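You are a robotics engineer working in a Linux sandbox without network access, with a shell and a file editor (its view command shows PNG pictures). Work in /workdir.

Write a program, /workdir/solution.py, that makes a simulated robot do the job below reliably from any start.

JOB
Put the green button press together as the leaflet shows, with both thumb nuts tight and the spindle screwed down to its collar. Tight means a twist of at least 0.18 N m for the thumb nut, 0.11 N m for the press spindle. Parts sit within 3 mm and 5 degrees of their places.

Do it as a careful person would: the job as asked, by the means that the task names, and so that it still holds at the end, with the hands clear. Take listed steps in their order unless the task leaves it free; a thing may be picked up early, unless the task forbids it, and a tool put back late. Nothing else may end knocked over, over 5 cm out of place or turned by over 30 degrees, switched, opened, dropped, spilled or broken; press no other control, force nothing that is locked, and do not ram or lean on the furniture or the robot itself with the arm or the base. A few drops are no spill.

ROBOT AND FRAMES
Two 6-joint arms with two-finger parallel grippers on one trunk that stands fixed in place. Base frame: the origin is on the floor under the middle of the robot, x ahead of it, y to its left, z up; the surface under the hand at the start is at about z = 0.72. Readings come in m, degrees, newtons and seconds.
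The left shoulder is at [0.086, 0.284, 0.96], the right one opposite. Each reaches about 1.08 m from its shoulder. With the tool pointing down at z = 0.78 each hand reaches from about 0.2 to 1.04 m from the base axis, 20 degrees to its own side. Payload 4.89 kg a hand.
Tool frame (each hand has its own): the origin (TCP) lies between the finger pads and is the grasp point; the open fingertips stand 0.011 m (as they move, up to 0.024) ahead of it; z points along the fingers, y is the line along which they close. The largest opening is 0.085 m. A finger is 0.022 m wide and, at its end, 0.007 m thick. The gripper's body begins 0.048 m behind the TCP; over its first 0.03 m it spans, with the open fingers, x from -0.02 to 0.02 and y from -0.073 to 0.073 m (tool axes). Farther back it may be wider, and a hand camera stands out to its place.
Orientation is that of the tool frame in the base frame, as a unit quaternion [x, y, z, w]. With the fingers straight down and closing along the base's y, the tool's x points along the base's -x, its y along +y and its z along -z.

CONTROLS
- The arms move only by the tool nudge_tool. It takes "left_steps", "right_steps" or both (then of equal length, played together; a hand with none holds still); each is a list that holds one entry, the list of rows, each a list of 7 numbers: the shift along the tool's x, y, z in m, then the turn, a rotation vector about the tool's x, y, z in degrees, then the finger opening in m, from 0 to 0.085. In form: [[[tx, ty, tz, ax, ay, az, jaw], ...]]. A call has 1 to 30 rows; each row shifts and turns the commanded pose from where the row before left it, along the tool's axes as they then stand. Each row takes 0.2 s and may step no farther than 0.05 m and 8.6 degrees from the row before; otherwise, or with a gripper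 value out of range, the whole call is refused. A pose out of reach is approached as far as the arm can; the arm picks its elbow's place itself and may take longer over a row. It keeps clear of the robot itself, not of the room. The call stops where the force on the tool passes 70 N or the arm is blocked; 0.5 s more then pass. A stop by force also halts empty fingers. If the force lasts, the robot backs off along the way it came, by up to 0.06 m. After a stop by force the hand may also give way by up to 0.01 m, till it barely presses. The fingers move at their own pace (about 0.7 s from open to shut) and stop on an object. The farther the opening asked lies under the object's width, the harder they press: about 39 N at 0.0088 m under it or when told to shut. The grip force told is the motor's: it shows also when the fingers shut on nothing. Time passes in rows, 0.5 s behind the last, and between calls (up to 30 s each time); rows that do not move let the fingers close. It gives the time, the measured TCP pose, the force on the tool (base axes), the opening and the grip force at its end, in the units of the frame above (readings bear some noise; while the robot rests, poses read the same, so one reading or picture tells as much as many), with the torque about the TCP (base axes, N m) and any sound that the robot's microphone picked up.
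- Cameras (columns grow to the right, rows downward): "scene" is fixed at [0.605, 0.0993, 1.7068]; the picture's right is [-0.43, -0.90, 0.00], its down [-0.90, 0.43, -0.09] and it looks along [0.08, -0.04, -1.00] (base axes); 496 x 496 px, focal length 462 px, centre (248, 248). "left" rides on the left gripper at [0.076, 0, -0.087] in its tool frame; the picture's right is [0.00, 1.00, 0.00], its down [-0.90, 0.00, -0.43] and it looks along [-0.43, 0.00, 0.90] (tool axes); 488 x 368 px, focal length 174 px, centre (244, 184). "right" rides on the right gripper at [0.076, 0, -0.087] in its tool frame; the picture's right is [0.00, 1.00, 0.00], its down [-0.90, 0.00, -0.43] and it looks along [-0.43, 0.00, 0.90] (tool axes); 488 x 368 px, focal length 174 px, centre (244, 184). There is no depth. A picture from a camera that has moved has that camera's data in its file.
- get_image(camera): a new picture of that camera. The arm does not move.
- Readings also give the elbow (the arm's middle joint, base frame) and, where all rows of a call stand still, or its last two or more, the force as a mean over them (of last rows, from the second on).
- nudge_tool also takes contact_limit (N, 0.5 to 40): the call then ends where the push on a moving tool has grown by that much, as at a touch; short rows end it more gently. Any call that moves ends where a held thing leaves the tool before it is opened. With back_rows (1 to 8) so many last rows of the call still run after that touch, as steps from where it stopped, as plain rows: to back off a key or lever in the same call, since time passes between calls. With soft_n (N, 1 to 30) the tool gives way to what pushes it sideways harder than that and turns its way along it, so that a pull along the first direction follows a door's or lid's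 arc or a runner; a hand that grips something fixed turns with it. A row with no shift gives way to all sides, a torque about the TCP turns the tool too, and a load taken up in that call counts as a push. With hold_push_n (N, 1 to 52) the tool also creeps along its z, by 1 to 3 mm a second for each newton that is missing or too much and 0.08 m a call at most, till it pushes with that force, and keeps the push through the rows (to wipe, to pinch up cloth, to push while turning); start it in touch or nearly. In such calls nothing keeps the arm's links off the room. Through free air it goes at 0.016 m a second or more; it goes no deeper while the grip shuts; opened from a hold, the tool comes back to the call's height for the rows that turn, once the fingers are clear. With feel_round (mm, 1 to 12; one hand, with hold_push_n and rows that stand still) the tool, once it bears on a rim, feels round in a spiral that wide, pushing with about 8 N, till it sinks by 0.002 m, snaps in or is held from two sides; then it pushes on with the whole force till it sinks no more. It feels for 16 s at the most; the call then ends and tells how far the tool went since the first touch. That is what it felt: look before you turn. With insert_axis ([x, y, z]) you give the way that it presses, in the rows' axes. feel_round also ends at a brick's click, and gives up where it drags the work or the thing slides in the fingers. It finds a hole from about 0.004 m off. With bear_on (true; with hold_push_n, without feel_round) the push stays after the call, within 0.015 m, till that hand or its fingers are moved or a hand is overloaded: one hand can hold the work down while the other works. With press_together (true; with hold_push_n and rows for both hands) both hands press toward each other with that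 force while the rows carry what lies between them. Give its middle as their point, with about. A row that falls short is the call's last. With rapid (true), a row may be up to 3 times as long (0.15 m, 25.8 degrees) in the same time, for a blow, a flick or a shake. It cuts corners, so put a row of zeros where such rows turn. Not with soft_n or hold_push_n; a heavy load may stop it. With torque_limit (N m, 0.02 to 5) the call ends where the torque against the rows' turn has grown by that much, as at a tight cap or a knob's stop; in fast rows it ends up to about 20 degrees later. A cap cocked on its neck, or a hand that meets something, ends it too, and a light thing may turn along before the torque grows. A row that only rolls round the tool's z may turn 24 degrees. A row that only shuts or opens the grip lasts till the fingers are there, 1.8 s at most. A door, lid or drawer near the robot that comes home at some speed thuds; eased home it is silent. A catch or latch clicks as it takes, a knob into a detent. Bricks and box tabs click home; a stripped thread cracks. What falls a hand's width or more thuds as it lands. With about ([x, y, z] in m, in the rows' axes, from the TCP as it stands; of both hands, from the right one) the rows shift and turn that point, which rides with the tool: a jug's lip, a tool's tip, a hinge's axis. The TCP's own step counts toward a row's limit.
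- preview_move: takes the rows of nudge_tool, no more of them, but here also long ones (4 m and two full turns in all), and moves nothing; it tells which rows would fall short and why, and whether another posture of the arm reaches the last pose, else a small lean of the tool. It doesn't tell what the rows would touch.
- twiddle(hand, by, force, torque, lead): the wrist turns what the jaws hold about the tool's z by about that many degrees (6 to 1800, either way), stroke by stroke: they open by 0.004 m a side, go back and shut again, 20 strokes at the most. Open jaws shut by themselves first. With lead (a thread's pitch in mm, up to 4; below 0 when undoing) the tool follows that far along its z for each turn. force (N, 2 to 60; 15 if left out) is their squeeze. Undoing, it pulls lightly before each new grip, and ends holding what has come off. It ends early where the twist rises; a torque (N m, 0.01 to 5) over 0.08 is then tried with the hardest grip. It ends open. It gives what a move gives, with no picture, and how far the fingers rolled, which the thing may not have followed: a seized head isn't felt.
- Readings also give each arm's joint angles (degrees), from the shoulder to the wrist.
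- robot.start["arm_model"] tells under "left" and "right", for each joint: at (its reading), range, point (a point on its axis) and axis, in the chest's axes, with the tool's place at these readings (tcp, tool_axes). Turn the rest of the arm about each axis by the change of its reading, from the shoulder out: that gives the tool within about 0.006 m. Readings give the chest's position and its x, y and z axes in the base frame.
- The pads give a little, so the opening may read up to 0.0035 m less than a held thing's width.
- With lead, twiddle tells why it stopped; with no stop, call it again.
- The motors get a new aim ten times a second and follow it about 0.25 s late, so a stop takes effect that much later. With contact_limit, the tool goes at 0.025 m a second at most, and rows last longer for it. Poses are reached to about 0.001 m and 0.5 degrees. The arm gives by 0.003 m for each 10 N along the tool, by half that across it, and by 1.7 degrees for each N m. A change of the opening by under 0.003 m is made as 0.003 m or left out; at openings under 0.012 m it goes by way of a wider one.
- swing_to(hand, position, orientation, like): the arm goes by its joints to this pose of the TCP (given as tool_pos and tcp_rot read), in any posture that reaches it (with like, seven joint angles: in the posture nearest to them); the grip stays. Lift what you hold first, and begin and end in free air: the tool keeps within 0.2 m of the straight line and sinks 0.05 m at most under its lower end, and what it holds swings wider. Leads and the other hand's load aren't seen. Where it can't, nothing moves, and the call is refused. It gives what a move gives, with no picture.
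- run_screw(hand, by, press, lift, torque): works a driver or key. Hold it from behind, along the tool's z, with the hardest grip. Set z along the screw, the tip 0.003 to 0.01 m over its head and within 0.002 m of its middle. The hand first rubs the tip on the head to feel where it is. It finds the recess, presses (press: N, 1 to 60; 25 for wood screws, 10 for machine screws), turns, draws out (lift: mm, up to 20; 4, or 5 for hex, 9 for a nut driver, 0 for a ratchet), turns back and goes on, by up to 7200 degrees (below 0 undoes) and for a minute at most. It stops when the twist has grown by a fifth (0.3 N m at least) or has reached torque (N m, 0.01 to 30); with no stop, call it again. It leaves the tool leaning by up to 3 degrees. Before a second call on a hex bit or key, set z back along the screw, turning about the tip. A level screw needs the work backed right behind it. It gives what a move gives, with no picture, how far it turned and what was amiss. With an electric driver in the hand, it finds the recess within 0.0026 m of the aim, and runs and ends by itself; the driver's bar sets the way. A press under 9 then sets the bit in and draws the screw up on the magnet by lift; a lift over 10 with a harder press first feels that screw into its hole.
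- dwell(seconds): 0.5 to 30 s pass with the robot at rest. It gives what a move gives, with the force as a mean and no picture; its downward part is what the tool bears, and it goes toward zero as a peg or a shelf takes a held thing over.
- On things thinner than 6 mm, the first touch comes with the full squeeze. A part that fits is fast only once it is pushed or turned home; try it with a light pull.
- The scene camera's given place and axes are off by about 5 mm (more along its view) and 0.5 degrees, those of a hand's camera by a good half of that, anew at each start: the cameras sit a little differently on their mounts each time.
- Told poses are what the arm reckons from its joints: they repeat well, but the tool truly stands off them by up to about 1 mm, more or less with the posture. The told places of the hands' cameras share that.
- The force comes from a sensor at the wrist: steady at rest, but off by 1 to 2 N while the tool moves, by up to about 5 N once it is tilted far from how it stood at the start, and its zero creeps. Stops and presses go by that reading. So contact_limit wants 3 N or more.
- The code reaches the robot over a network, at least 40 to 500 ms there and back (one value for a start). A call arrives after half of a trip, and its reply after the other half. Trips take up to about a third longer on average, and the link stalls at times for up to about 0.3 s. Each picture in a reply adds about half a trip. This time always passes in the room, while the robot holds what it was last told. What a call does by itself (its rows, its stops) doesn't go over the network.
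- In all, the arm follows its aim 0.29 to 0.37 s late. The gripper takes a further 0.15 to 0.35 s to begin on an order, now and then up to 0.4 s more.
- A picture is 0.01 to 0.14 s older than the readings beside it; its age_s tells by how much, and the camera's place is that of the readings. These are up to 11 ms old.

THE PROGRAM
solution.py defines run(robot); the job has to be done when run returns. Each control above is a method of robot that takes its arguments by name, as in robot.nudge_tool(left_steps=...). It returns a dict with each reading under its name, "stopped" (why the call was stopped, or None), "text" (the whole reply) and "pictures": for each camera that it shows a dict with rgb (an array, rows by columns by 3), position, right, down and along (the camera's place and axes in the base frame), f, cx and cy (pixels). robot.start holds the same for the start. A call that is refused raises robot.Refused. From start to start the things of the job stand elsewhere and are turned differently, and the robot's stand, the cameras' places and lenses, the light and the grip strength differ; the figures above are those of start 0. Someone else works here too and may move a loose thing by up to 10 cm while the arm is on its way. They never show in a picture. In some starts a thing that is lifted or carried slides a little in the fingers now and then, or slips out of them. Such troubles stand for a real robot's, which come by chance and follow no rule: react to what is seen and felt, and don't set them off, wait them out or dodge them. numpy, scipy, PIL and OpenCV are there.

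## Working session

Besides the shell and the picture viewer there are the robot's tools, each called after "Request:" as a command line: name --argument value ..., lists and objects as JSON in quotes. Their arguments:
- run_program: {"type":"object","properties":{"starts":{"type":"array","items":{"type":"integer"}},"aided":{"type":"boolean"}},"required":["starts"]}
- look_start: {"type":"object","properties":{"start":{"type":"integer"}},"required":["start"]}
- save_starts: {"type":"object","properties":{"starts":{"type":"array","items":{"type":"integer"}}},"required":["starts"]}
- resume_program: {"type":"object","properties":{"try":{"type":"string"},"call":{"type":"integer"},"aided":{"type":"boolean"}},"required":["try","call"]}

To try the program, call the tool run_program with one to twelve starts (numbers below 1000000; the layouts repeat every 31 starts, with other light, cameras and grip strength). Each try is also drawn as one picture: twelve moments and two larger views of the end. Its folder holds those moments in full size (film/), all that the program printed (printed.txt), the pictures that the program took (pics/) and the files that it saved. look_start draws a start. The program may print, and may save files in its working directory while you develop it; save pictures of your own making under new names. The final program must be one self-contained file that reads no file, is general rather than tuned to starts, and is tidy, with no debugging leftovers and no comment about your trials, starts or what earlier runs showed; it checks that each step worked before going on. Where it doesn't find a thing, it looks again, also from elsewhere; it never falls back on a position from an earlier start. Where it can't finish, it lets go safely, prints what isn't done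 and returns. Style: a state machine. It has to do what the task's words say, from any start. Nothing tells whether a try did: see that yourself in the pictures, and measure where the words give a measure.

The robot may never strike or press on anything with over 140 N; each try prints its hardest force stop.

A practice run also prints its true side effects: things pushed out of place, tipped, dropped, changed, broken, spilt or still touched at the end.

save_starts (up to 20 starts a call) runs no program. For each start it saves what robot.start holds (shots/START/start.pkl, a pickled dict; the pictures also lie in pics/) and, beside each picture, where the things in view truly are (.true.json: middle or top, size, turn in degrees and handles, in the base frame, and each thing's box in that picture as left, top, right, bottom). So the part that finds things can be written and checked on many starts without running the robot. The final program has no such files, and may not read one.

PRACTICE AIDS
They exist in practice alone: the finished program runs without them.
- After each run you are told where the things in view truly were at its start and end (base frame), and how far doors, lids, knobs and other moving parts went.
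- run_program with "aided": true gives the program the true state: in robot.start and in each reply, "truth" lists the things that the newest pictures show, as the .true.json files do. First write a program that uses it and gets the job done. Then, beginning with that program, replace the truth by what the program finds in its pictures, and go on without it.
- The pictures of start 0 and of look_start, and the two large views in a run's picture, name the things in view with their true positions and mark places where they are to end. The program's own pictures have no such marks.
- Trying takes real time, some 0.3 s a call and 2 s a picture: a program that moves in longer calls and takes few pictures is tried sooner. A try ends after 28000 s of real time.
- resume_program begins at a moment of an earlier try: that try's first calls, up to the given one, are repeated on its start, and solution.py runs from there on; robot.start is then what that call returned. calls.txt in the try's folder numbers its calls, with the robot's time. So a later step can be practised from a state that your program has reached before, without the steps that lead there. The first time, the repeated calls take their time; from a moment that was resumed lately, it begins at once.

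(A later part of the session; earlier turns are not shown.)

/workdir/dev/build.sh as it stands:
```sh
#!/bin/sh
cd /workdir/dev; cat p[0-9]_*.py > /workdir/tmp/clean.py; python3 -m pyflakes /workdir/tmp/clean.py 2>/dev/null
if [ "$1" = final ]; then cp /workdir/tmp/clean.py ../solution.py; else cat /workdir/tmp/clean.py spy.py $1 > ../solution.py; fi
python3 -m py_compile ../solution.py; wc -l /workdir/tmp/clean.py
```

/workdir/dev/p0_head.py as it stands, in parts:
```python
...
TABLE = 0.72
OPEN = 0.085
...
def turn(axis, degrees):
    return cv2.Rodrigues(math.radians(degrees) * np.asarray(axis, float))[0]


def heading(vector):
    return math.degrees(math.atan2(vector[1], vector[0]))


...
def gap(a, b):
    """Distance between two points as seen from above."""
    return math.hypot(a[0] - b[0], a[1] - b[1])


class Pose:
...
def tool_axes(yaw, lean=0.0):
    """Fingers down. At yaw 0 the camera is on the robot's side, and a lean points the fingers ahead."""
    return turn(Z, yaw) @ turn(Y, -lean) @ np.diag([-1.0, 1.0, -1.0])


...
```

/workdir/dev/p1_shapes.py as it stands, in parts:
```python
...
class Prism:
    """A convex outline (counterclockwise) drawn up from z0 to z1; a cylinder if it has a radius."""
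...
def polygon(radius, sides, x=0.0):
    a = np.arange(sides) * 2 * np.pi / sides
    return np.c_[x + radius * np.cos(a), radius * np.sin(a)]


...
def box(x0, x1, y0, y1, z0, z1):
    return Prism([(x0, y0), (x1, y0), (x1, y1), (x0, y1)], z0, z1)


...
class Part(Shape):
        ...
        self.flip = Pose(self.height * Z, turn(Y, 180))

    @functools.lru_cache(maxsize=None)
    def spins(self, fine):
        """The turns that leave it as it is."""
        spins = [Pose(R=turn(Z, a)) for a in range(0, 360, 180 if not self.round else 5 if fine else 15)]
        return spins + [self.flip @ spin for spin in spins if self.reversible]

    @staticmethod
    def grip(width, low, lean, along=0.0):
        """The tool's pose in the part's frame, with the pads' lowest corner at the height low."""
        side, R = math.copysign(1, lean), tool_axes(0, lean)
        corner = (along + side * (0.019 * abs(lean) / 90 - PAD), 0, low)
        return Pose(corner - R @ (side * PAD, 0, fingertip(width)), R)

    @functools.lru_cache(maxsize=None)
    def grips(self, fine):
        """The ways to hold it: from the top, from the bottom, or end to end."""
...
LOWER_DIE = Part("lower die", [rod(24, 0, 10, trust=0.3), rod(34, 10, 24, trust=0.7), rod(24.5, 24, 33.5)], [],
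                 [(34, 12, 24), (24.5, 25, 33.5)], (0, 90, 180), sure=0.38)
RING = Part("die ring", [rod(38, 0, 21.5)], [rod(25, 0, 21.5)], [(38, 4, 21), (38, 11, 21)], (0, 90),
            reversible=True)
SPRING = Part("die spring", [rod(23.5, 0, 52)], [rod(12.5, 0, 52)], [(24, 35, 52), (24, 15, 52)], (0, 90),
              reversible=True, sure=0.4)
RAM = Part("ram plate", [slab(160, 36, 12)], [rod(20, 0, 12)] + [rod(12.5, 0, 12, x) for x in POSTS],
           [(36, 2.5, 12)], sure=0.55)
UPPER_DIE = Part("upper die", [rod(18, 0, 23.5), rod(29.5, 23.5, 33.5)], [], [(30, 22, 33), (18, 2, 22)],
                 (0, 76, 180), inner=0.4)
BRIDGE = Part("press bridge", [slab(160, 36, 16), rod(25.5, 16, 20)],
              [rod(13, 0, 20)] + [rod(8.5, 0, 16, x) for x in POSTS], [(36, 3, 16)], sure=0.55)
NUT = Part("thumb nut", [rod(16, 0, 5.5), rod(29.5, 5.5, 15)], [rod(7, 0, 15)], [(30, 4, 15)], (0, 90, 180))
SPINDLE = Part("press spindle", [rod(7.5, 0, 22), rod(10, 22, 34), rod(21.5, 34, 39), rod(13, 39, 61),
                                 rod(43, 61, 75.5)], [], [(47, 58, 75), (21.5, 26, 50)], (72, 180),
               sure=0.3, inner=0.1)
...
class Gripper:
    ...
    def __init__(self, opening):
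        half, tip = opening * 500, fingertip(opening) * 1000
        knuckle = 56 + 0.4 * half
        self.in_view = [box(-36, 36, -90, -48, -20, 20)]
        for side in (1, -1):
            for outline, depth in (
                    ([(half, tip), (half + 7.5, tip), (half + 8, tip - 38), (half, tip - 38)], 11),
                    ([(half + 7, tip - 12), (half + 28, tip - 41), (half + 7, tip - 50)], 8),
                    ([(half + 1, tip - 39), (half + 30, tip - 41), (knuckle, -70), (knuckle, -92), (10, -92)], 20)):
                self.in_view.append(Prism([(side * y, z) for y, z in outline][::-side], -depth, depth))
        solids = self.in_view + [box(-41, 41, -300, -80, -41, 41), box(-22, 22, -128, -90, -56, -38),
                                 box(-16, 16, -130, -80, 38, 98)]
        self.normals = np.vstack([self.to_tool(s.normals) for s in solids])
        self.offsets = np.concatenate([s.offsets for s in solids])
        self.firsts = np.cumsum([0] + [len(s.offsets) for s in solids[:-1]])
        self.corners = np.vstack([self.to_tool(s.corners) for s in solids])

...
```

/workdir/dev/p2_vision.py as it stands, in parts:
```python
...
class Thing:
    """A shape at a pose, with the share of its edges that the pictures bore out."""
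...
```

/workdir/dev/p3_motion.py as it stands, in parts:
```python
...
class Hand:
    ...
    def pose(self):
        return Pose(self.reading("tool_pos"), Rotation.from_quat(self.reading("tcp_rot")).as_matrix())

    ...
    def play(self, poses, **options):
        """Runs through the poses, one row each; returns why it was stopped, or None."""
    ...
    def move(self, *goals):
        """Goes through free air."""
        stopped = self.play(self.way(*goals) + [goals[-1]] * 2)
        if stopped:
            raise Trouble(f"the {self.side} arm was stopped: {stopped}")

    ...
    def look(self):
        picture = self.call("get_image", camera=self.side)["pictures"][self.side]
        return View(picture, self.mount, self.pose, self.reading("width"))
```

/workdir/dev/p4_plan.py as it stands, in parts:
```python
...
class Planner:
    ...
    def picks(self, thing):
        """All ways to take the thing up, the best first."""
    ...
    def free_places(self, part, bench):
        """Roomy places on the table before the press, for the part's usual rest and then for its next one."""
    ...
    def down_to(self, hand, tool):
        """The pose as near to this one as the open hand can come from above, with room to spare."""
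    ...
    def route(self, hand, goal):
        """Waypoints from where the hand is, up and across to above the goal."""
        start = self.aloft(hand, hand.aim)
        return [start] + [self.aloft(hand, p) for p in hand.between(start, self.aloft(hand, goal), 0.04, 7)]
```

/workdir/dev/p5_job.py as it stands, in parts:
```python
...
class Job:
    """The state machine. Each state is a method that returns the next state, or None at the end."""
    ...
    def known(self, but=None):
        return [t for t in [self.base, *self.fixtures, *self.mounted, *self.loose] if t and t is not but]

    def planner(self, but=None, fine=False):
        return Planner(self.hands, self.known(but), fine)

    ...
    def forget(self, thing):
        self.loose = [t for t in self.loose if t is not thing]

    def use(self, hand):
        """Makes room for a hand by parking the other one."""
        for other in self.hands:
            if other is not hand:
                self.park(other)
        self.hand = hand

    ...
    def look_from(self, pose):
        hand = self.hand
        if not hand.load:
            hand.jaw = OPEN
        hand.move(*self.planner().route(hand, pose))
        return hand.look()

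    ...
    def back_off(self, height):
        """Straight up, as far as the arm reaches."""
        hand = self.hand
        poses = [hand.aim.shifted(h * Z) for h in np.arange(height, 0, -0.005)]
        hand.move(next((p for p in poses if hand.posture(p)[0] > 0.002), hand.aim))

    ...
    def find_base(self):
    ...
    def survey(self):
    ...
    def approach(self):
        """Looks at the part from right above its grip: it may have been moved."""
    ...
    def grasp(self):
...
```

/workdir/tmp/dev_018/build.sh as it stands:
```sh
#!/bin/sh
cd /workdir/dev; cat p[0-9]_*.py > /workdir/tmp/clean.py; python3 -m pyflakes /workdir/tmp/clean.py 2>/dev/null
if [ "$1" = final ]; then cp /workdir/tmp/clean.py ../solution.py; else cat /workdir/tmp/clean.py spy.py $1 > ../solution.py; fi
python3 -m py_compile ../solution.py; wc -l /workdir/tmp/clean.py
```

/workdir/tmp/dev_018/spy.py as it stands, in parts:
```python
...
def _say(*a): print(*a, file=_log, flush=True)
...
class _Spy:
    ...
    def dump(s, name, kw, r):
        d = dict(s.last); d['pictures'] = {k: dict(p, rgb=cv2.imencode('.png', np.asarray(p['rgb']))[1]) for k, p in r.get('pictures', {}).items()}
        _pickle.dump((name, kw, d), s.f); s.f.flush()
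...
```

```bash
cd /workdir/dev; python3 - <<'E'
s=open('p1_shapes.py').read()
old=s[s.index('        solids = self.in_view + [box(-41'):s.index('    @staticmethod\n    def to_tool')]
new='''        solids = [(s, self.to_tool) for s in self.in_view + [box(-22, 22, -128, -90, -56, -38),
                                                             box(-16, 16, -130, -80, 38, 98)]]
        solids.append((Prism(polygon(42, 12), -300, -80), np.asarray))
        self.normals = np.vstack([framed(s.normals) for s, framed in solids])
        self.corners = np.vstack([framed(s.corners) for s, framed in solids])
        self.offsets = np.concatenate([s.offsets for s, _ in solids])
        self.firsts = np.cumsum([0] + [len(s.offsets) for s, _ in solids[:-1]])

'''
s=s.replace(old,new)
open('p1_shapes.py','w').write(s)
E
cat > e9.py <<'E'

def _collect(robot):
    J = Job(robot); J.find_base(); J.survey()
    rng = np.random.default_rng(int(abs(J.base.pose.p[0]) * 1e6) % 10000)
    def truth():
        T = robot.last['truth']; return T if isinstance(T, list) else T['things']
    order = [LOWER_DIE, SPRING, NUT, UPPER_DIE, RING, SPRING, NUT, SPINDLE, RAM, BRIDGE]
    done = []
    for part in order:
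        cands = [t for t in J.loose if t.shape is part and not any(t is d for d in done)]
        if not cands: continue
        thing = cands[0]; done.append(thing)
        try:
            pl = J.planner(thing); picks = pl.picks(thing)
            if not picks: continue
            J.thing, J.plan, J.direct = thing, picks[0], True
            J.approach(); hand = J.hand
            if part is LOWER_DIE:
                _pickle.dump(('state', 'mark', dict(n=robot.n, what='close0', part=part.name, at=thing.middle, mounts=[h.mount.error for h in J.hands], things=[(t.shape.name, t.pose.p, t.pose.R, t.match) for t in J.known()])), robot.f)
                yaw = heading(thing.middle - hand.shoulder)
                for a, lean in ((-110, 0), (0, 15), (110, 0), (0, 35)):
                    p = J.planner().down_to(hand, Pose(thing.middle + 0.04 * Z, tool_axes(yaw + a, lean)))
                    hand.move(*J.planner().route(hand, p), p); hand.look()
                J.approach()
            J.grasp()
            spot = next(J.planner().free_places(part, J.bench)).pose.p + rng.uniform(-0.03, 0.03, 3) * (1, 1, 0)
            if rng.random() < 0.4: spot = thing.pose.p
            p = Pose(spot, tool_axes(heading(spot - hand.shoulder) + rng.uniform(-60, 60), rng.uniform(0, 40) if part.round else 5))
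            hand.move(*J.planner().route(hand, p))
            hand.load = None; hand.jaw = OPEN; hand.play([hand.aim] * 8)
        except Trouble as e:
            _say('trouble', e); hand = J.hand
            if hand.load: hand.load = None
            hand.jaw = OPEN; J.back_off(0.06); J.forget(thing)
        try:
            _pickle.dump(('state', 'mark', dict(n=robot.n, what='near', part=part.name, at=hand.pose.p, mounts=[h.mount.error for h in J.hands], things=[(t.shape.name, t.pose.p, t.pose.R, t.match) for t in J.known()])), robot.f)
            middle = hand.pose.p; yaw = heading(middle - hand.shoulder); seen = {}
            for a, lean in ((-110, 0), (0, 15), (110, 0)):
                J.look_from(Pose((*middle[:2], TABLE + 0.18), tool_axes(yaw + a, lean)))
                for t in truth():
                    if t['name'] == part.name and not any(gap(t['centre'], k.middle) < 0.01 for k in J.known() + getattr(J, 'ghosts', []) if k.shape is part): seen = t
            _say('truth', seen)
            if not seen: continue
            at = np.array(seen['centre'])
            ghost = Thing(part, Pose(at - part.height / 2 * Z, turn(Z, seen['yaw']))); done.append(ghost)
            _pickle.dump(('state', 'mark', dict(n=robot.n, what='close', part=part.name, at=at, truth=seen, mounts=[h.mount.error for h in J.hands], things=[(t.shape.name, t.pose.p, t.pose.R, t.match) for t in J.known()])), robot.f)
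            J.loose.append(ghost)
            if at[2] < 0.7: continue
            hand = min(J.hands, key=lambda h: gap(h.shoulder, at) - 0.1 * (h is hand)); J.use(hand)
            yaw = heading(at - hand.shoulder)
            for a, lean in ((-110, 0), (0, 15), (110, 0), (0, 35)):
                p = J.planner().down_to(hand, Pose(at + 0.04 * Z, tool_axes(yaw + a, lean)))
                hand.move(*J.planner().route(hand, p), p); hand.look()
        except Trouble as e:
            _say('trouble', e)
def run(robot):
    try: _collect(_Spy(robot))
    except Exception: _say(_tb.format_exc()); print(_tb.format_exc()[-600:])
E
./build.sh e9.py; cd ..; python3 tmp/a8.py 28 11 17
```

```text
1301 /workdir/tmp/clean.py
28 r40/40:3.2 FAIL r16/16:1.4 l16/16:1.3 l32/32:4.6 r24/24:1.9 l40/40:4.1 r16/16:1.2 l16/16:1.3 r32/40:2.5 5
11 r0/0:0.6 r0/0:0.4 l0/0:0.7 r0/0:0.6 l0/0:0.9 r0/0:0.6 r0/0:0.8 r8/8:0.8 r0/0:0.5 r24/76:4.9 5
17 r0/0:0.7 r0/0:0.4 r0/0:0.6 r0/0:0.6 l0/0:0.7 r0/0:0.5 l0/0:0.9 l0/0:0.5 l0/0:0.8 r30/60:4.0 4
```

```bash
cd /workdir; cat tmp/c7.py; python3 tmp/c6.py 2>&1 | cut -c1-600
```

```text
__name__='x'; exec(open('/workdir/tmp/a8.py').read())
J=job_for(28,0); step(J); advance(J)
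ring=[t for t in J.loose if t.shape is RING][0]; P=J.planner(ring,True)
print(J.base.pose.p)
for h,az,lean in ((1,41,40),(1,36,40),(1,46,44),(1,30,40),(1,20,40),(1,5,44),(0,-19,40),(0,-14,44),(0,-24,40),(0,-30,40)):
  for sg in (1,-1):
    g=RING.grip(.038,.011,sg*lean); pose=Pose(ring.pose.p,turn(Z,az+(0 if sg>0 else 180))); tool=pose@g; G=gripper(0.051); o=[]
    for k in (0,0.3,0.65,1):
        local=tool.shifted(k*0.06*Z).inverse()(P.near(pose.p))
        d=np.maximum.reduceat(local @ G.normals.T - G.offsets, G.firsts, axis=1); i,j=np.unravel_index(d.argmin(),d.shape)
        o.append(f'{d.min()*1000:.1f} s{j} {np.round(local[i]*1000)}')
    print(h,az,sg*lean,np.round(np.array(J.hands[h].posture(tool))*[1000,1]),*o)
[('press spindle', array([ 964.58, -134.95,  724.07]), array([ 947.43, -166.49,  735.73]), array([-0.45, -0.84,  0.31])), ('leaflet', array([977.68, 215.14, 720.  ]), array([979.1 ,   5.15, 720.  ]), array([ 0.01, -1.  , -0.  ])), ('spindle block', array([ 874.66, -155.21,  720.  ]), array([ 874.66, -155.21,  740.  ]), array([-0.,  0.,  1.]))]
r9/64:5.0w22 1.510777235031128
[('lower die', [0.79, -0.247, 0.737], 41.0), ('die ring', [1.032, -0.01, 0.731], 46.0), ('die spring', [0.749, 0.032, 0.746], 44.0), ('die spring', [0.737, 0.088, 0.746], 97.0), ('ram plate', [0.825, 0.029, 0.726], -73.0), ('upper die', [0.925, -0.153, 0.737], -16.0), ('press bridge', [0.846, 0.266, 0.73], -152.0), ('thumb nut', [0.821, -0.165, 0.727], -169.0), ('thumb nut', [0.866, -0.103, 0.727], 89.0), ('press spindle', [0.689, -0.097, 0.736], 137.0), ('large flower button', [0.855, -0.369, 0.724], 106.0), ('brooch back', [0.84, -0.49, 0.735], -95.0), ('large flower button', [0.939, -0.371,
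(np.float64(-0.0004086497951849219), 'right', 40, 41, 157, 3, 7, array([-0.4,  0.4,  3.8, 13.4]), 1.2)
(np.float64(-0.0004086497951849219), 'right', 40, 41, 23, 3, 7, array([-0.4,  0.4,  3.8, 13.4]), 1.2)
(np.float64(-0.0011003534748501367), 'right', 40, 41, 157, 2, 6, array([-1.1,  0.1,  3.1,  8.9]), 0.2)
(np.float64(-0.0011003534748501437), 'right', 40, 41, 23, 2, 6, array([-1.1,  0.1,  3.1,  8.9]), 0.2)
(np.float64(-0.0025309193019784453), 'right', 44, 41, 157, 10, 15, array([-2.2, -2.5, -0.9,  6.7]), 1.22)
(np.float64(-0.0025309193019784453), 'right', 44, 41, 23, 10, 15, array([-2.2, -2.5, -0.9,  6.7]), 1.22)
(np.float64(-0.0028262295607192414), 'right', 44, 41, 157, 9, 14, array([-2.8, -2.2, -1.5,  1.9]), 0.22)
(np.float64(-0.0028262295607192484), 'right', 44, 41, 23, 9, 14, array([-2.8, -2.2, -1.5,  1.9]), 0.22)
(np.float64(-0.0032981109866954406), 'left', 40, -29, 169, 0, 4, array([-3.3, -3.3, -1.4, -1. ]), 0.2)
(np.float64(-0.0032981109866954406), 'left', 40, -29, 11, 0, 4, array([-3.3, -3.3, -1.4, -1. ]), 0.2)
(np.float64(-0.0032981109866954406), 'left', 40, -29, 169, 0, 4, array([-3.3, -3.3, -1.1,  1. ]), 1.2)
(np.float64(-0.0032981109866954406), 'left', 40, -29, 11, 0, 4, array([-3.3, -3.3, -1.1,  1. ]), 1.2)
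```

Request:
run_program --starts '[21,22,23,24,25,26,27,29,30,1,3,5]' --aided true

```text
start 21: the program ran to its end; ended at 729 s after 251 calls; force stops 0; side effects: cp ring was dropped, not set down; cp ram was dropped, not set down; cp spring0 was dropped, not set down; cp spring1 was dropped, not set down; cp spindle was dropped, not set down; cp nut1 was dropped, not set down; picture: runs/019_start21/film.png
truly, at the start (base frame, m): lower die middle [0.696, -0.164, 0.737], turned 96.0 degrees; die ring middle [0.797, -0.28, 0.731], turned 7.0 degrees; die spring middle [0.767, 0.228, 0.746], turned 64.0 degrees; die spring middle [0.637, -0.036, 0.746], turned -12.0 degrees; ram plate middle [0.704, 0.21, 0.726], turned 86.0 degrees; upper die middle [0.823, -0.112, 0.737], turned 128.0 degrees; press bridge middle [0.865, 0.216, 0.73], turned -54.0 degrees; thumb nut middle [0.87, -0.272, 0.727], turned -64.0 degrees; thumb nut middle [0.973, 0.082, 0.727], turned -103.0 degrees; press spindle middle [0.78, -0.202, 0.736], turned -71.0 degrees; large flower button middle [0.755, -0.369, 0.724], turned 106.0 degrees
truly, at the end (base frame, m): lower die middle [0.748, -0.104, 0.737], turned 101.0 degrees; die ring middle [0.73, 0.024, 0.731], turned 5.0 degrees; die spring middle [0.606, 0.1, 0.732], turned 107.0 degrees; die spring middle [0.62, -0.014, 0.732], turned -47.0 degrees; ram plate middle [0.705, 0.209, 0.726], turned 174.0 degrees; upper die middle [0.77, -0.002, 0.733], turned 101.0 degrees; press bridge middle [0.866, 0.214, 0.73], turned -44.0 degrees; thumb nut middle [0.604, -0.07, 0.727], turned -24.0 degrees; thumb nut middle [0.965, 0.083, 0.727], turned -134.0 degrees; press spindle middle [0.832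, -0.216, 0.736], turned -35.0 degrees; press base middle [0.835, 0.025, 0.788], turned -90.0 degrees; press leaflet middle [1.125, 0.02, 0.853], turned -91.0 degrees; spindle block middle [0.925, -0.105, 0.74], turned -90.0 degrees; brooch back middle [0.74, -0.49, 0.735], turned -95.0 degrees; brooch back middle [0.74, -0.555, 0.735], turned 4.0 degrees

start 22: the program ran to its end; ended at 709 s after 261 calls; force stops 0; side effects: cp upper die was dropped, not set down; cp nut0 was dropped, not set down; cp spring0 was dropped, not set down; cp ram was dropped, not set down; cp nut1 was dropped, not set down; cp bridge was dropped, not set down; picture: runs/019_start22/film.png
truly, at the start (base frame, m): lower die middle [0.737, -0.097, 0.737], turned -19.0 degrees; die ring middle [0.593, 0.068, 0.731], turned -85.0 degrees; die spring middle [0.668, 0.228, 0.746], turned -177.0 degrees; die spring middle [0.918, 0.16, 0.746], turned -91.0 degrees; ram plate middle [0.777, 0.292, 0.726], turned -114.0 degrees; upper die middle [0.611, -0.089, 0.737], turned -40.0 degrees; press bridge middle [0.871, 0.301, 0.73], turned -96.0 degrees; thumb nut middle [0.668, 0.105, 0.727], turned -9.0 degrees; thumb nut middle [0.688, -0.04, 0.727], turned -8.0 degrees; press spindle middle [0.931, 0.042, 0.736], turned 23.0 degrees; large flower button middle [0.705, -0.319, 0.724], turned 106.0 degrees; large flower button middle [0.789, -0.321, 0.724], turned -125.0 degrees; spindle block middle [0.875, -0.055, 0.74], turned -90.0 degrees; press base middle [0.785, 0.075, 0.788], turned -90.0 degrees; brooch back middle [0.69, -0.44, 0.735], turned -95.0 degrees; large flower button middle [0.876, -0.32, 0.724], turned 4.0 degrees
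truly, at the end (base frame, m): lower die middle [0.751, -0.077, 0.737], turned 32.0 degrees; die ring middle [0.649, -0.03, 0.731], turned -128.0 degrees; die spring middle [0.47, 0.039, 0.732], turned 72.0 degrees; die spring middle [0.661, 0.214, 0.732], turned 25.0 degrees; ram plate middle [0.616, 0.101, 0.726], turned 153.0 degrees; upper die middle [0.681, -0.093, 0.737], turned -127.0 degrees; press bridge middle [0.874, 0.3, 0.73], turned -162.0 degrees; thumb nut middle [0.546, -0.161, 0.727], turned 91.0 degrees; thumb nut middle [0.756, -0.03, 0.727], turned -33.0 degrees; press spindle middle [0.91, 0.123, 0.758], turned -163.0 degrees; press base middle [0.785, 0.075, 0.788], turned -90.0 degrees; press leaflet middle [1.069, 0.095, 0.853], turned -90.0 degrees; spindle block middle [0.875, -0.055, 0.74], turned -90.0 degrees; brooch back middle [0.69, -0.44, 0.735], turned -95.0 degrees; brooch back middle [0.69, -0.505, 0.735], turned 4.0 degrees; brooch back middle [0.69, -0.57, 0.735], turned 103.0 degrees

start 23: the program ran to its end; ended at 824 s after 265 calls; force stops 0; side effects: cp nut0 was dropped, not set down; cp ring was dropped, not set down; cp nut1 was dropped, not set down; cp bridge was dropped, not set down; cp upper die was dropped, not set down; cp spring1 was dropped, not set down; picture: runs/019_start23/film.png
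truly, at the start (base frame, m): lower die middle [0.707, -0.178, 0.737], turned -160.0 degrees; die ring middle [1.011, -0.192, 0.731], turned -154.0 degrees; die spring middle [0.778, 0.354, 0.746], turned 102.0 degrees; die spring middle [0.747, 0.177, 0.746], turned -77.0 degrees; ram plate middle [0.967, 0.125, 0.726], turned 73.0 degrees; upper die middle [0.599, 0.07, 0.737], turned 158.0 degrees; press bridge middle [0.926, 0.328, 0.73], turned -85.0 degrees; thumb nut middle [0.735, 0.069, 0.727], turned 80.0 degrees; thumb nut middle [0.714, -0.082, 0.727], turned 80.0 degrees; press spindle middle [0.916, -0.077, 0.736], turned -58.0 degrees; press base middle [0.835, 0.125, 0.788], turned -90.0 degrees; large flower button middle [0.755, -0.269, 0.724], turned 106.0 degrees
truly, at the end (base frame, m): lower die middle [0.615, 0.198, 0.737], turned -112.0 degrees; die ring middle [1.07, -0.232, 0.733], turned -170.0 degrees; die spring middle [0.731, -0.03, 0.732], turned 1.0 degrees; die spring middle [0.762, 0.218, 0.732], turned -4.0 degrees; ram plate middle [0.964, 0.123, 0.726], turned 96.0 degrees; upper die middle [0.602, 0.068, 0.733], turned 132.0 degrees; press bridge middle [0.928, 0.327, 0.73], turned -38.0 degrees; thumb nut middle [0.743, 0.111, 0.727], turned 137.0 degrees; thumb nut middle [0.787, -0.1, 0.727], turned 152.0 degrees; press spindle middle [0.916, -0.075, 0.736], turned -48.0 degrees; press base middle [0.835, 0.125, 0.788], turned -90.0 degrees; press leaflet middle [1.126, 0.157, 0.853], turned -88.0 degrees; spindle block middle [0.92, -0.021, 0.74], turned -71.0 degrees; brooch back middle [0.74, -0.455, 0.735], turned 4.0 degrees; brooch back middle [0.74, -0.39, 0.735], turned -95.0 degrees; brooch back middle [0.74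, -0.52, 0.735], turned 103.0 degrees

start 24: the program ran to its end; ended at 794 s after 265 calls; force stops 0; side effects: cp upper die was dropped, not set down; cp nut1 was dropped, not set down; cp bridge was dropped, not set down; cp ram was dropped, not set down; cp nut0 was dropped, not set down; cp spring1 was dropped, not set down; picture: runs/019_start24/film.png
truly, at the start (base frame, m): lower die middle [0.934, 0.005, 0.737], turned -173.0 degrees; die ring middle [0.936, -0.283, 0.731], turned 10.0 degrees; die spring middle [0.871, 0.303, 0.746], turned -75.0 degrees; die spring middle [0.899, 0.111, 0.746], turned -96.0 degrees; ram plate middle [0.733, 0.248, 0.726], turned 86.0 degrees; upper die middle [0.77, -0.113, 0.737], turned 52.0 degrees; press bridge middle [0.661, 0.068, 0.73], turned -68.0 degrees; thumb nut middle [0.885, 0.058, 0.727], turned -12.0 degrees; thumb nut middle [0.693, -0.114, 0.727], turned -151.0 degrees; press spindle middle [0.844, -0.219, 0.736], turned -101.0 degrees; large flower button middle [0.705, -0.369, 0.724], turned 106.0 degrees; large flower button middle [0.789, -0.371, 0.724], turned -125.0 degrees; brooch back middle [0.69, -0.49, 0.735], turned -95.0 degrees; large flower button middle [0.876, -0.37, 0.724], turned 4.0 degrees; spindle block middle [0.875, -0.105, 0.74], turned -90.0 degrees; press base middle [0.785, 0.025, 0.788], turned -90.0 degrees
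truly, at the end (base frame, m): lower die middle [0.942, 0.006, 0.737], turned -162.0 degrees; die ring middle [1.042, -0.198, 0.739], turned 127.0 degrees; die spring middle [0.609, -0.029, 0.732], turned 49.0 degrees; die spring middle [0.881, 0.106, 0.746], turned -93.0 degrees; ram plate middle [0.631, -0.127, 0.726], turned 68.0 degrees; upper die middle [0.929, -0.232, 0.733], turned 63.0 degrees; press bridge middle [0.679, 0.038, 0.738], turned 27.0 degrees; thumb nut middle [0.909, 0.05, 0.727], turned 76.0 degrees; thumb nut middle [0.531, 0.052, 0.727], turned -113.0 degrees; press spindle middle [0.86, -0.226, 0.736], turned -39.0 degrees; press base middle [0.785, 0.025, 0.788], turned -90.0 degrees; spindle block middle [0.88, -0.104, 0.74], turned -88.0 degrees; press leaflet middle [1.069, 0.079, 0.853], turned -91.0 degrees; brooch back middle [0.69, -0.49, 0.735], turned -95.0 degrees; brooch back middle [0.69, -0.555, 0.735], turned 4.0 degrees; large flower button middle [0.705, -0.369, 0.724], turned 106.0 degrees

start 25: the program ran to its end; ended at 793 s after 267 calls; force stops 0; side effects: cp nut1 was dropped, not set down; cp ram was dropped, not set down; cp upper die was dropped, not set down; cp spring0 was dropped, not set down; cp nut0 was dropped, not set down; cp lower die was dropped, not set down; picture: runs/019_start25/film.png
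truly, at the start (base frame, m): lower die middle [0.519, 0.151, 0.737], turned 105.0 degrees; die ring middle [0.675, 0.01, 0.731], turned 121.0 degrees; die spring middle [0.678, 0.162, 0.746], turned -47.0 degrees; die spring middle [0.659, 0.374, 0.746], turned -21.0 degrees; ram plate middle [0.767, 0.279, 0.726], turned -96.0 degrees; upper die middle [0.737, -0.108, 0.737], turned 169.0 degrees; press bridge middle [0.871, 0.292, 0.73], turned 113.0 degrees; thumb nut middle [0.617, 0.199, 0.727], turned 21.0 degrees; thumb nut middle [0.727, -0.225, 0.727], turned -108.0 degrees; press spindle middle [0.894, -0.184, 0.736], turned -157.0 degrees; large flower button middle [0.705, -0.319, 0.724], turned 106.0 degrees; press base middle [0.785, 0.075, 0.788], turned -90.0 degrees; large flower button middle [0.789, -0.321, 0.724], turned -125.0 degrees; spindle block middle [0.875, -0.055, 0.74], turned -90.0 degrees
truly, at the end (base frame, m): lower die middle [0.511, 0.157, 0.737], turned 39.0 degrees; die ring middle [0.589, 0.006, 0.731], turned -176.0 degrees; die spring middle [0.529, 0.063, 0.732], turned 60.0 degrees; die spring middle [0.697, 0.358, 0.732], turned -116.0 degrees; ram plate middle [0.555, -0.038, 0.726], turned 139.0 degrees; upper die middle [0.812, -0.1, 0.737], turned 67.0 degrees; press bridge middle [0.616, 0.145, 0.73], turned 71.0 degrees; thumb nut middle [0.663, 0.094, 0.727], turned 56.0 degrees; thumb nut middle [0.667, -0.02, 0.727], turned -45.0 degrees; press spindle middle [0.563, 0.232, 0.736], turned 140.0 degrees; press base middle [0.785, 0.075, 0.788], turned -90.0 degrees; spindle block middle [0.875, -0.055, 0.74], turned -90.0 degrees; brooch back middle [0.69, -0.44, 0.735], turned -95.0 degrees; brooch back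 middle [0.69, -0.505, 0.735], turned 4.0 degrees; brooch back middle [0.69, -0.57, 0.735], turned 103.0 degrees; large flower button middle [0.705, -0.319, 0.724], turned 106.0 degrees

start 26: the program ran to its end; ended at 719 s after 267 calls; force stops 0; side effects: cp spring1 was dropped, not set down; cp ram was dropped, not set down; cp nut0 was dropped, not set down; cp spindle was dropped, not set down; cp spring0 was dropped, not set down; cp nut1 was dropped, not set down; picture: runs/019_start26/film.png
truly, at the start (base frame, m): lower die middle [0.679, -0.072, 0.737], turned 117.0 degrees; die ring middle [0.908, -0.086, 0.731], turned -154.0 degrees; die spring middle [0.466, 0.104, 0.746], turned -66.0 degrees; die spring middle [0.68, -0.002, 0.746], turned 40.0 degrees; ram plate middle [0.603, 0.11, 0.726], turned -113.0 degrees; upper die middle [1.032, -0.007, 0.737], turned -154.0 degrees; press bridge middle [0.825, 0.147, 0.73], turned -54.0 degrees; thumb nut middle [0.993, -0.125, 0.727], turned -23.0 degrees; thumb nut middle [0.865, -0.254, 0.727], turned 25.0 degrees; press spindle middle [0.786, -0.18, 0.736], turned 90.0 degrees; press base middle [0.785, 0.042, 0.788], turned -45.0 degrees; press leaflet middle [0.979, 0.249, 0.853], turned -45.0 degrees
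truly, at the end (base frame, m): lower die middle [0.817, -0.13, 0.737], turned 97.0 degrees; die ring middle [0.981, -0.046, 0.739], turned -178.0 degrees; die spring middle [0.493, 0.18, 0.732], turned -10.0 degrees; die spring middle [0.673, -0.132, 0.732], turned 7.0 degrees; ram plate middle [0.564, -0.005, 0.726], turned -155.0 degrees; upper die middle [0.888, 0.016, 0.733], turned -161.0 degrees; press bridge middle [0.816, 0.143, 0.73], turned -63.0 degrees; thumb nut middle [0.527, 0.06, 0.727], turned 96.0 degrees; thumb nut middle [0.648, -0.06, 0.727], turned -179.0 degrees; press spindle middle [0.643, -0.268, 0.758], turned -155.0 degrees; press base middle [0.785, 0.042, 0.788], turned -45.0 degrees; press leaflet middle [0.979, 0.249, 0.853], turned -45.0 degrees; spindle block middle [0.948, 0.027, 0.74], turned -40.0 degrees

start 27: the program ran to its end; ended at 755 s after 264 calls; force stops 0; side effects: cp spring1 on the floor; cp ring was dropped, not set down; cp spring1 was dropped, not set down; cp ram was dropped, not set down; cp spring0 was dropped, not set down; cp nut1 was dropped, not set down; picture: runs/019_start27/film.png
truly, at the start (base frame, m): lower die middle [0.755, -0.312, 0.737], turned -43.0 degrees; die ring middle [0.96, -0.334, 0.731], turned -121.0 degrees; die spring middle [0.593, -0.02, 0.746], turned -154.0 degrees; die spring middle [0.711, 0.094, 0.746], turned 163.0 degrees; ram plate middle [0.602, 0.2, 0.726], turned -1.0 degrees; upper die middle [0.639, 0.075, 0.737], turned 63.0 degrees; press bridge middle [0.872, 0.195, 0.73], turned -85.0 degrees; thumb nut middle [0.682, -0.102, 0.727], turned -170.0 degrees; thumb nut middle [0.896, -0.087, 0.727], turned -154.0 degrees; press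 spindle middle [0.688, -0.189, 0.736], turned -7.0 degrees; large flower button middle [0.705, -0.419, 0.724], turned 106.0 degrees; large flower button middle [0.789, -0.421, 0.724], turned -125.0 degrees; press base middle [0.785, -0.025, 0.788], turned -90.0 degrees; brooch back middle [0.69, -0.54, 0.735], turned -95.0 degrees; spindle block middle [0.875, -0.155, 0.74], turned -90.0 degrees; large flower button middle [0.876, -0.42, 0.724], turned 4.0 degrees
truly, at the end (base frame, m): lower die middle [0.796, -0.243, 0.737], turned -59.0 degrees; die ring middle [0.693, 0.098, 0.731], turned -116.0 degrees; die spring middle [0.582, -0.015, 0.732], turned -85.0 degrees; ram plate middle [0.604, 0.201, 0.726], turned -10.0 degrees; upper die middle [0.538, 0.052, 0.737], turned 42.0 degrees; press bridge middle [0.875, 0.196, 0.73], turned 4.0 degrees; thumb nut middle [0.673, -0.039, 0.727], turned 67.0 degrees; thumb nut middle [0.963, -0.059, 0.734], turned -163.0 degrees; press spindle middle [0.547, -0.1, 0.736], turned 26.0 degrees; press base middle [0.785, -0.025, 0.788], turned -90.0 degrees; press leaflet middle [1.062, -0.037, 0.853], turned -88.0 degrees; spindle block middle [0.875, -0.155, 0.74], turned -90.0 degrees; brooch back middle [0.69, -0.54, 0.735], turned -95.0 degrees; large flower button middle [0.705, -0.419, 0.724], turned 106.0 degrees; brooch back middle [0.69, -0.605, 0.735], turned 4.0 degrees

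start 29: the program ran to its end; ended at 833 s after 270 calls; force stops 0; side effects: cp lower die was dropped, not set down; cp nut0 was dropped, not set down; cp bridge was dropped, not set down; cp nut1 was dropped, not set down; cp spring1 was dropped, not set down; cp ring was dropped, not set down; picture: runs/019_start29/film.png
truly, at the start (base frame, m): lower die middle [0.733, -0.235, 0.737], turned 58.0 degrees; die ring middle [0.76, -0.157, 0.731], turned -8.0 degrees; die spring middle [0.906, 0.142, 0.746], turned 130.0 degrees; die spring middle [0.663, 0.15, 0.746], turned 69.0 degrees; ram plate middle [0.903, 0.003, 0.726], turned 100.0 degrees; upper die middle [0.803, -0.299, 0.737], turned -107.0 degrees; press bridge middle [0.803, 0.204, 0.73], turned -99.0 degrees; thumb nut middle [0.566, -0.278, 0.727], turned 124.0 degrees; thumb nut middle [0.654, -0.267, 0.727], turned -81.0 degrees; press spindle middle [0.624, -0.027, 0.736], turned -110.0 degrees; press base middle [0.785, -0.025, 0.788], turned -90.0 degrees; large flower button middle [0.705, -0.419, 0.724], turned 106.0 degrees; large flower button middle [0.789, -0.421, 0.724], turned -125.0 degrees; spindle block middle [0.875, -0.155, 0.74], turned -90.0 degrees; brooch back middle [0.69, -0.54, 0.735], turned -95.0 degrees
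truly, at the end (base frame, m): lower die middle [0.719, -0.076, 0.737], turned -53.0 degrees; die spring middle [0.898, 0.138, 0.746], turned 74.0 degrees; die spring middle [0.535, 0.064, 0.732], turned -19.0 degrees; ram plate middle [0.876, 0.013, 0.74], turned -169.0 degrees; upper die middle [0.583, -0.136, 0.733], turned 63.0 degrees; press bridge middle [0.664, 0.1, 0.73], turned -156.0 degrees; thumb nut middle [0.711, 0.273, 0.727], turned 112.0 degrees; thumb nut middle [0.721, -0.189, 0.727], turned -80.0 degrees; press spindle middle [0.513, -0.058, 0.736], turned 137.0 degrees; press base middle [0.785, -0.025, 0.788], turned -90.0 degrees; spindle block middle [0.875, -0.155, 0.74], turned -90.0 degrees; brooch back middle [0.69, -0.54, 0.735], turned -95.0 degrees; large flower button middle [0.705, -0.419, 0.724], turned 106.0 degrees; press leaflet middle [1.056, -0.074, 0.853], turned -90.0 degrees; brooch back middle [0.69, -0.605, 0.735], turned 4.0 degrees

start 30: the program ran to its end; ended at 829 s after 265 calls; force stops 0; side effects: cp nut1 was dropped, not set down; cp lower die was dropped, not set down; cp spindle was dropped, not set down; cp ram was dropped, not set down; cp nut0 was dropped, not set down; cp spring0 was dropped, not set down; picture: runs/019_start30/film.png
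truly, at the start (base frame, m): lower die middle [0.659, -0.154, 0.737], turned 131.0 degrees; die ring middle [0.694, 0.159, 0.731], turned 162.0 degrees; die spring middle [0.738, -0.127, 0.746], turned -172.0 degrees; die spring middle [0.522, -0.003, 0.746], turned 65.0 degrees; ram plate middle [0.602, 0.18, 0.726], turned -141.0 degrees; upper die middle [0.885, -0.155, 0.737], turned -18.0 degrees; press bridge middle [0.634, -0.033, 0.73], turned -112.0 degrees; thumb nut middle [0.999, -0.036, 0.727], turned -159.0 degrees; thumb nut middle [0.799, -0.14, 0.727], turned 109.0 degrees; press spindle middle [0.994, -0.153, 0.736], turned -120.0 degrees; press base middle [0.785, 0.043, 0.788], turned -45.0 degrees; press leaflet middle [0.999, 0.244, 0.853], turned -46.0 degrees
truly, at the end (base frame, m): lower die middle [0.759, -0.289, 0.737], turned 12.0 degrees; die ring middle [0.716, -0.324, 0.731], turned -61.0 degrees; die spring middle [0.74, -0.095, 0.732], turned -14.0 degrees; die spring middle [0.523, -0.004, 0.746], turned 86.0 degrees; ram plate middle [0.775, -0.141, 0.726], turned -160.0 degrees; upper die middle [0.965, -0.146, 0.737], turned 132.0 degrees; press bridge middle [0.64, -0.035, 0.73], turned -112.0 degrees; thumb nut middle [0.66, -0.314, 0.727], turned -174.0 degrees; thumb nut middle [0.883, -0.206, 0.727], turned -9.0 degrees; press spindle middle [0.944, -0.185, 0.736], turned -135.0 degrees; press base middle [0.785, 0.043, 0.788], turned -45.0 degrees; spindle block middle [0.94, 0.014, 0.74], turned -45.0 degrees; press leaflet middle [0.999, 0.244, 0.853], turned -46.0 degrees

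start 1: the program ran to its end; ended at 805 s after 261 calls; force stops 0; side effects: cp lower die was dropped, not set down; cp nut0 was dropped, not set down; cp upper die was dropped, not set down; cp spring1 was dropped, not set down; cp spindle was dropped, not set down; cp ring was dropped, not set down; picture: runs/019_start1/film.png
truly, at the start (base frame, m): lower die middle [0.764, -0.231, 0.737], turned 99.0 degrees; die ring middle [0.742, -0.129, 0.731], turned 96.0 degrees; die spring middle [0.574, 0.175, 0.746], turned 59.0 degrees; die spring middle [0.639, -0.055, 0.746], turned 84.0 degrees; ram plate middle [0.633, 0.272, 0.726], turned -24.0 degrees; upper die middle [0.865, -0.228, 0.737], turned 43.0 degrees; press bridge middle [0.809, 0.251, 0.73], turned 139.0 degrees; thumb nut middle [0.58, -0.1, 0.727], turned 167.0 degrees; thumb nut middle [0.756, -0.297, 0.727], turned 152.0 degrees; press spindle middle [0.867, -0.003, 0.736], turned 66.0 degrees; large flower button middle [0.655, -0.369, 0.724], turned 106.0 degrees; spindle block middle [0.825, -0.105, 0.74], turned -90.0 degrees; press base middle [0.735, 0.025, 0.788], turned -90.0 degrees; large flower button middle [0.739, -0.371, 0.724], turned -125.0 degrees
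truly, at the end (base frame, m): lower die middle [0.569, 0.222, 0.737], turned -170.0 degrees; die ring middle [0.601, -0.048, 0.738], turned 102.0 degrees; die spring middle [0.598, 0.206, 0.746], turned 45.0 degrees; die spring middle [0.61, 0.012, 0.732], turned -148.0 degrees; ram plate middle [0.462, 0.137, 0.726], turned -12.0 degrees; upper die middle [0.508, 0.05, 0.733], turned -160.0 degrees; press bridge middle [0.812, 0.253, 0.73], turned -161.0 degrees; thumb nut middle [0.606, 0.156, 0.727], turned 68.0 degrees; thumb nut middle [0.79, -0.298, 0.735], turned 87.0 degrees; press spindle middle [0.491, -0.149, 0.758], turned -89.0 degrees; press base middle [0.735, 0.025, 0.788], turned -90.0 degrees; press leaflet middle [1.026, 0.066, 0.853], turned -89.0 degrees; spindle block middle [0.825, -0.105, 0.74], turned -90.0 degrees; brooch back middle [0.64, -0.49, 0.735], turned -95.0 degrees; brooch back middle [0.64, -0.555, 0.735], turned 4.0 degrees; large flower button middle [0.655, -0.369, 0.724], turned 106.0 degrees

start 3: the program ran to its end; ended at 763 s after 264 calls; force stops 0; side effects: cp upper die was dropped, not set down; cp ram was dropped, not set down; cp ring was dropped, not set down; cp lower die was dropped, not set down; cp spring1 was dropped, not set down; cp spindle was dropped, not set down; picture: runs/019_start3/film.png
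truly, at the start (base frame, m): lower die middle [0.59, 0.035, 0.737], turned 70.0 degrees; die ring middle [0.945, 0.036, 0.731], turned -108.0 degrees; die spring middle [0.974, 0.108, 0.746], turned 83.0 degrees; die spring middle [0.759, 0.165, 0.746], turned 48.0 degrees; ram plate middle [0.706, -0.02, 0.726], turned 57.0 degrees; upper die middle [0.94, -0.241, 0.737], turned 17.0 degrees; press bridge middle [0.927, 0.171, 0.73], turned 11.0 degrees; thumb nut middle [0.643, -0.16, 0.727], turned -116.0 degrees; thumb nut middle [0.59, -0.207, 0.727], turned 77.0 degrees; press spindle middle [0.834, -0.27, 0.736], turned -170.0 degrees; press base middle [0.835, -0.025, 0.788], turned -90.0 degrees; large flower button middle [0.755, -0.419, 0.724], turned 106.0 degrees
truly, at the end (base frame, m): lower die middle [0.682, 0.125, 0.737], turned 124.0 degrees; die ring middle [0.934, 0.023, 0.739], turned -53.0 degrees; die spring middle [0.481, -0.202, 0.732], turned 136.0 degrees; die spring middle [0.646, 0.277, 0.732], turned 69.0 degrees; ram plate middle [0.655, -0.041, 0.726], turned 13.0 degrees; upper die middle [0.539, -0.024, 0.733], turned -52.0 degrees; press bridge middle [0.927, 0.171, 0.73], turned 12.0 degrees; thumb nut middle [0.623, -0.148, 0.727], turned -74.0 degrees; thumb nut middle [0.541, -0.227, 0.727], turned 78.0 degrees; press spindle middle [0.541, 0.06, 0.736], turned -19.0 degrees; press leaflet middle [1.125, 0.057, 0.853], turned -91.0 degrees; press base middle [0.835, -0.025, 0.788], turned -90.0 degrees; spindle block middle [0.925, -0.155, 0.74], turned -90.0 degrees; brooch back middle [0.74, -0.54, 0.735], turned -95.0 degrees; large flower button middle [0.755, -0.419, 0.724], turned 106.0 degrees

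start 5: the program ran to its end; ended at 744 s after 248 calls; force stops 0; side effects: cp lower die was dropped, not set down; cp upper die was dropped, not set down; cp bridge was dropped, not set down; cp ring was dropped, not set down; cp ram was dropped, not set down; cp spring0 was dropped, not set down; picture: runs/019_start5/film.png
truly, at the start (base frame, m): lower die middle [0.674, 0.034, 0.737], turned 36.0 degrees; die ring middle [0.86, -0.34, 0.731], turned 113.0 degrees; die spring middle [0.885, 0.175, 0.746], turned -10.0 degrees; die spring middle [0.67, -0.031, 0.746], turned -145.0 degrees; ram plate middle [0.624, 0.226, 0.726], turned 172.0 degrees; upper die middle [0.658, -0.224, 0.737], turned 55.0 degrees; press bridge middle [0.753, 0.129, 0.73], turned 6.0 degrees; thumb nut middle [0.737, -0.345, 0.727], turned -100.0 degrees; thumb nut middle [0.59, -0.215, 0.727], turned -91.0 degrees; press spindle middle [0.95, -0.283, 0.736], turned -63.0 degrees; spindle block middle [0.875, -0.155, 0.74], turned -90.0 degrees; large flower button middle [0.705, -0.419, 0.724], turned 106.0 degrees; press base middle [0.785, -0.025, 0.788], turned -90.0 degrees; large flower button middle [0.789, -0.421, 0.724], turned -125.0 degrees; large flower button middle [0.876, -0.42, 0.724], turned 4.0 degrees; brooch back middle [0.69, -0.54, 0.735], turned -95.0 degrees
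truly, at the end (base frame, m): lower die middle [0.543, -0.046, 0.737], turned 70.0 degrees; die ring middle [0.663, -0.169, 0.739], turned 136.0 degrees; die spring middle [0.663, 0.1, 0.732], turned 21.0 degrees; die spring middle [0.527, 0.137, 0.732], turned -151.0 degrees; ram plate middle [0.624, 0.222, 0.726], turned 144.0 degrees; upper die middle [0.612, 0.036, 0.733], turned 22.0 degrees; press bridge middle [0.611, 0.122, 0.73], turned -67.0 degrees; thumb nut middle [0.718, -0.057, 0.727], turned -56.0 degrees; thumb nut middle [0.546, -0.104, 0.727], turned 22.0 degrees; press spindle middle [0.95, -0.283, 0.736], turned -63.0 degrees; press base middle [0.785, -0.025, 0.788], turned -90.0 degrees; spindle block middle [0.875, -0.155, 0.74], turned -90.0 degrees; brooch back middle [0.69, -0.54, 0.735], turned -95.0 degrees; large flower button middle [0.705, -0.419, 0.724], turned 106.0 degrees; brooch back middle [0.69, -0.605, 0.735], turned 4.0 degrees; press leaflet middle [1.047, 0.034, 0.853], turned -94.0 degrees
```

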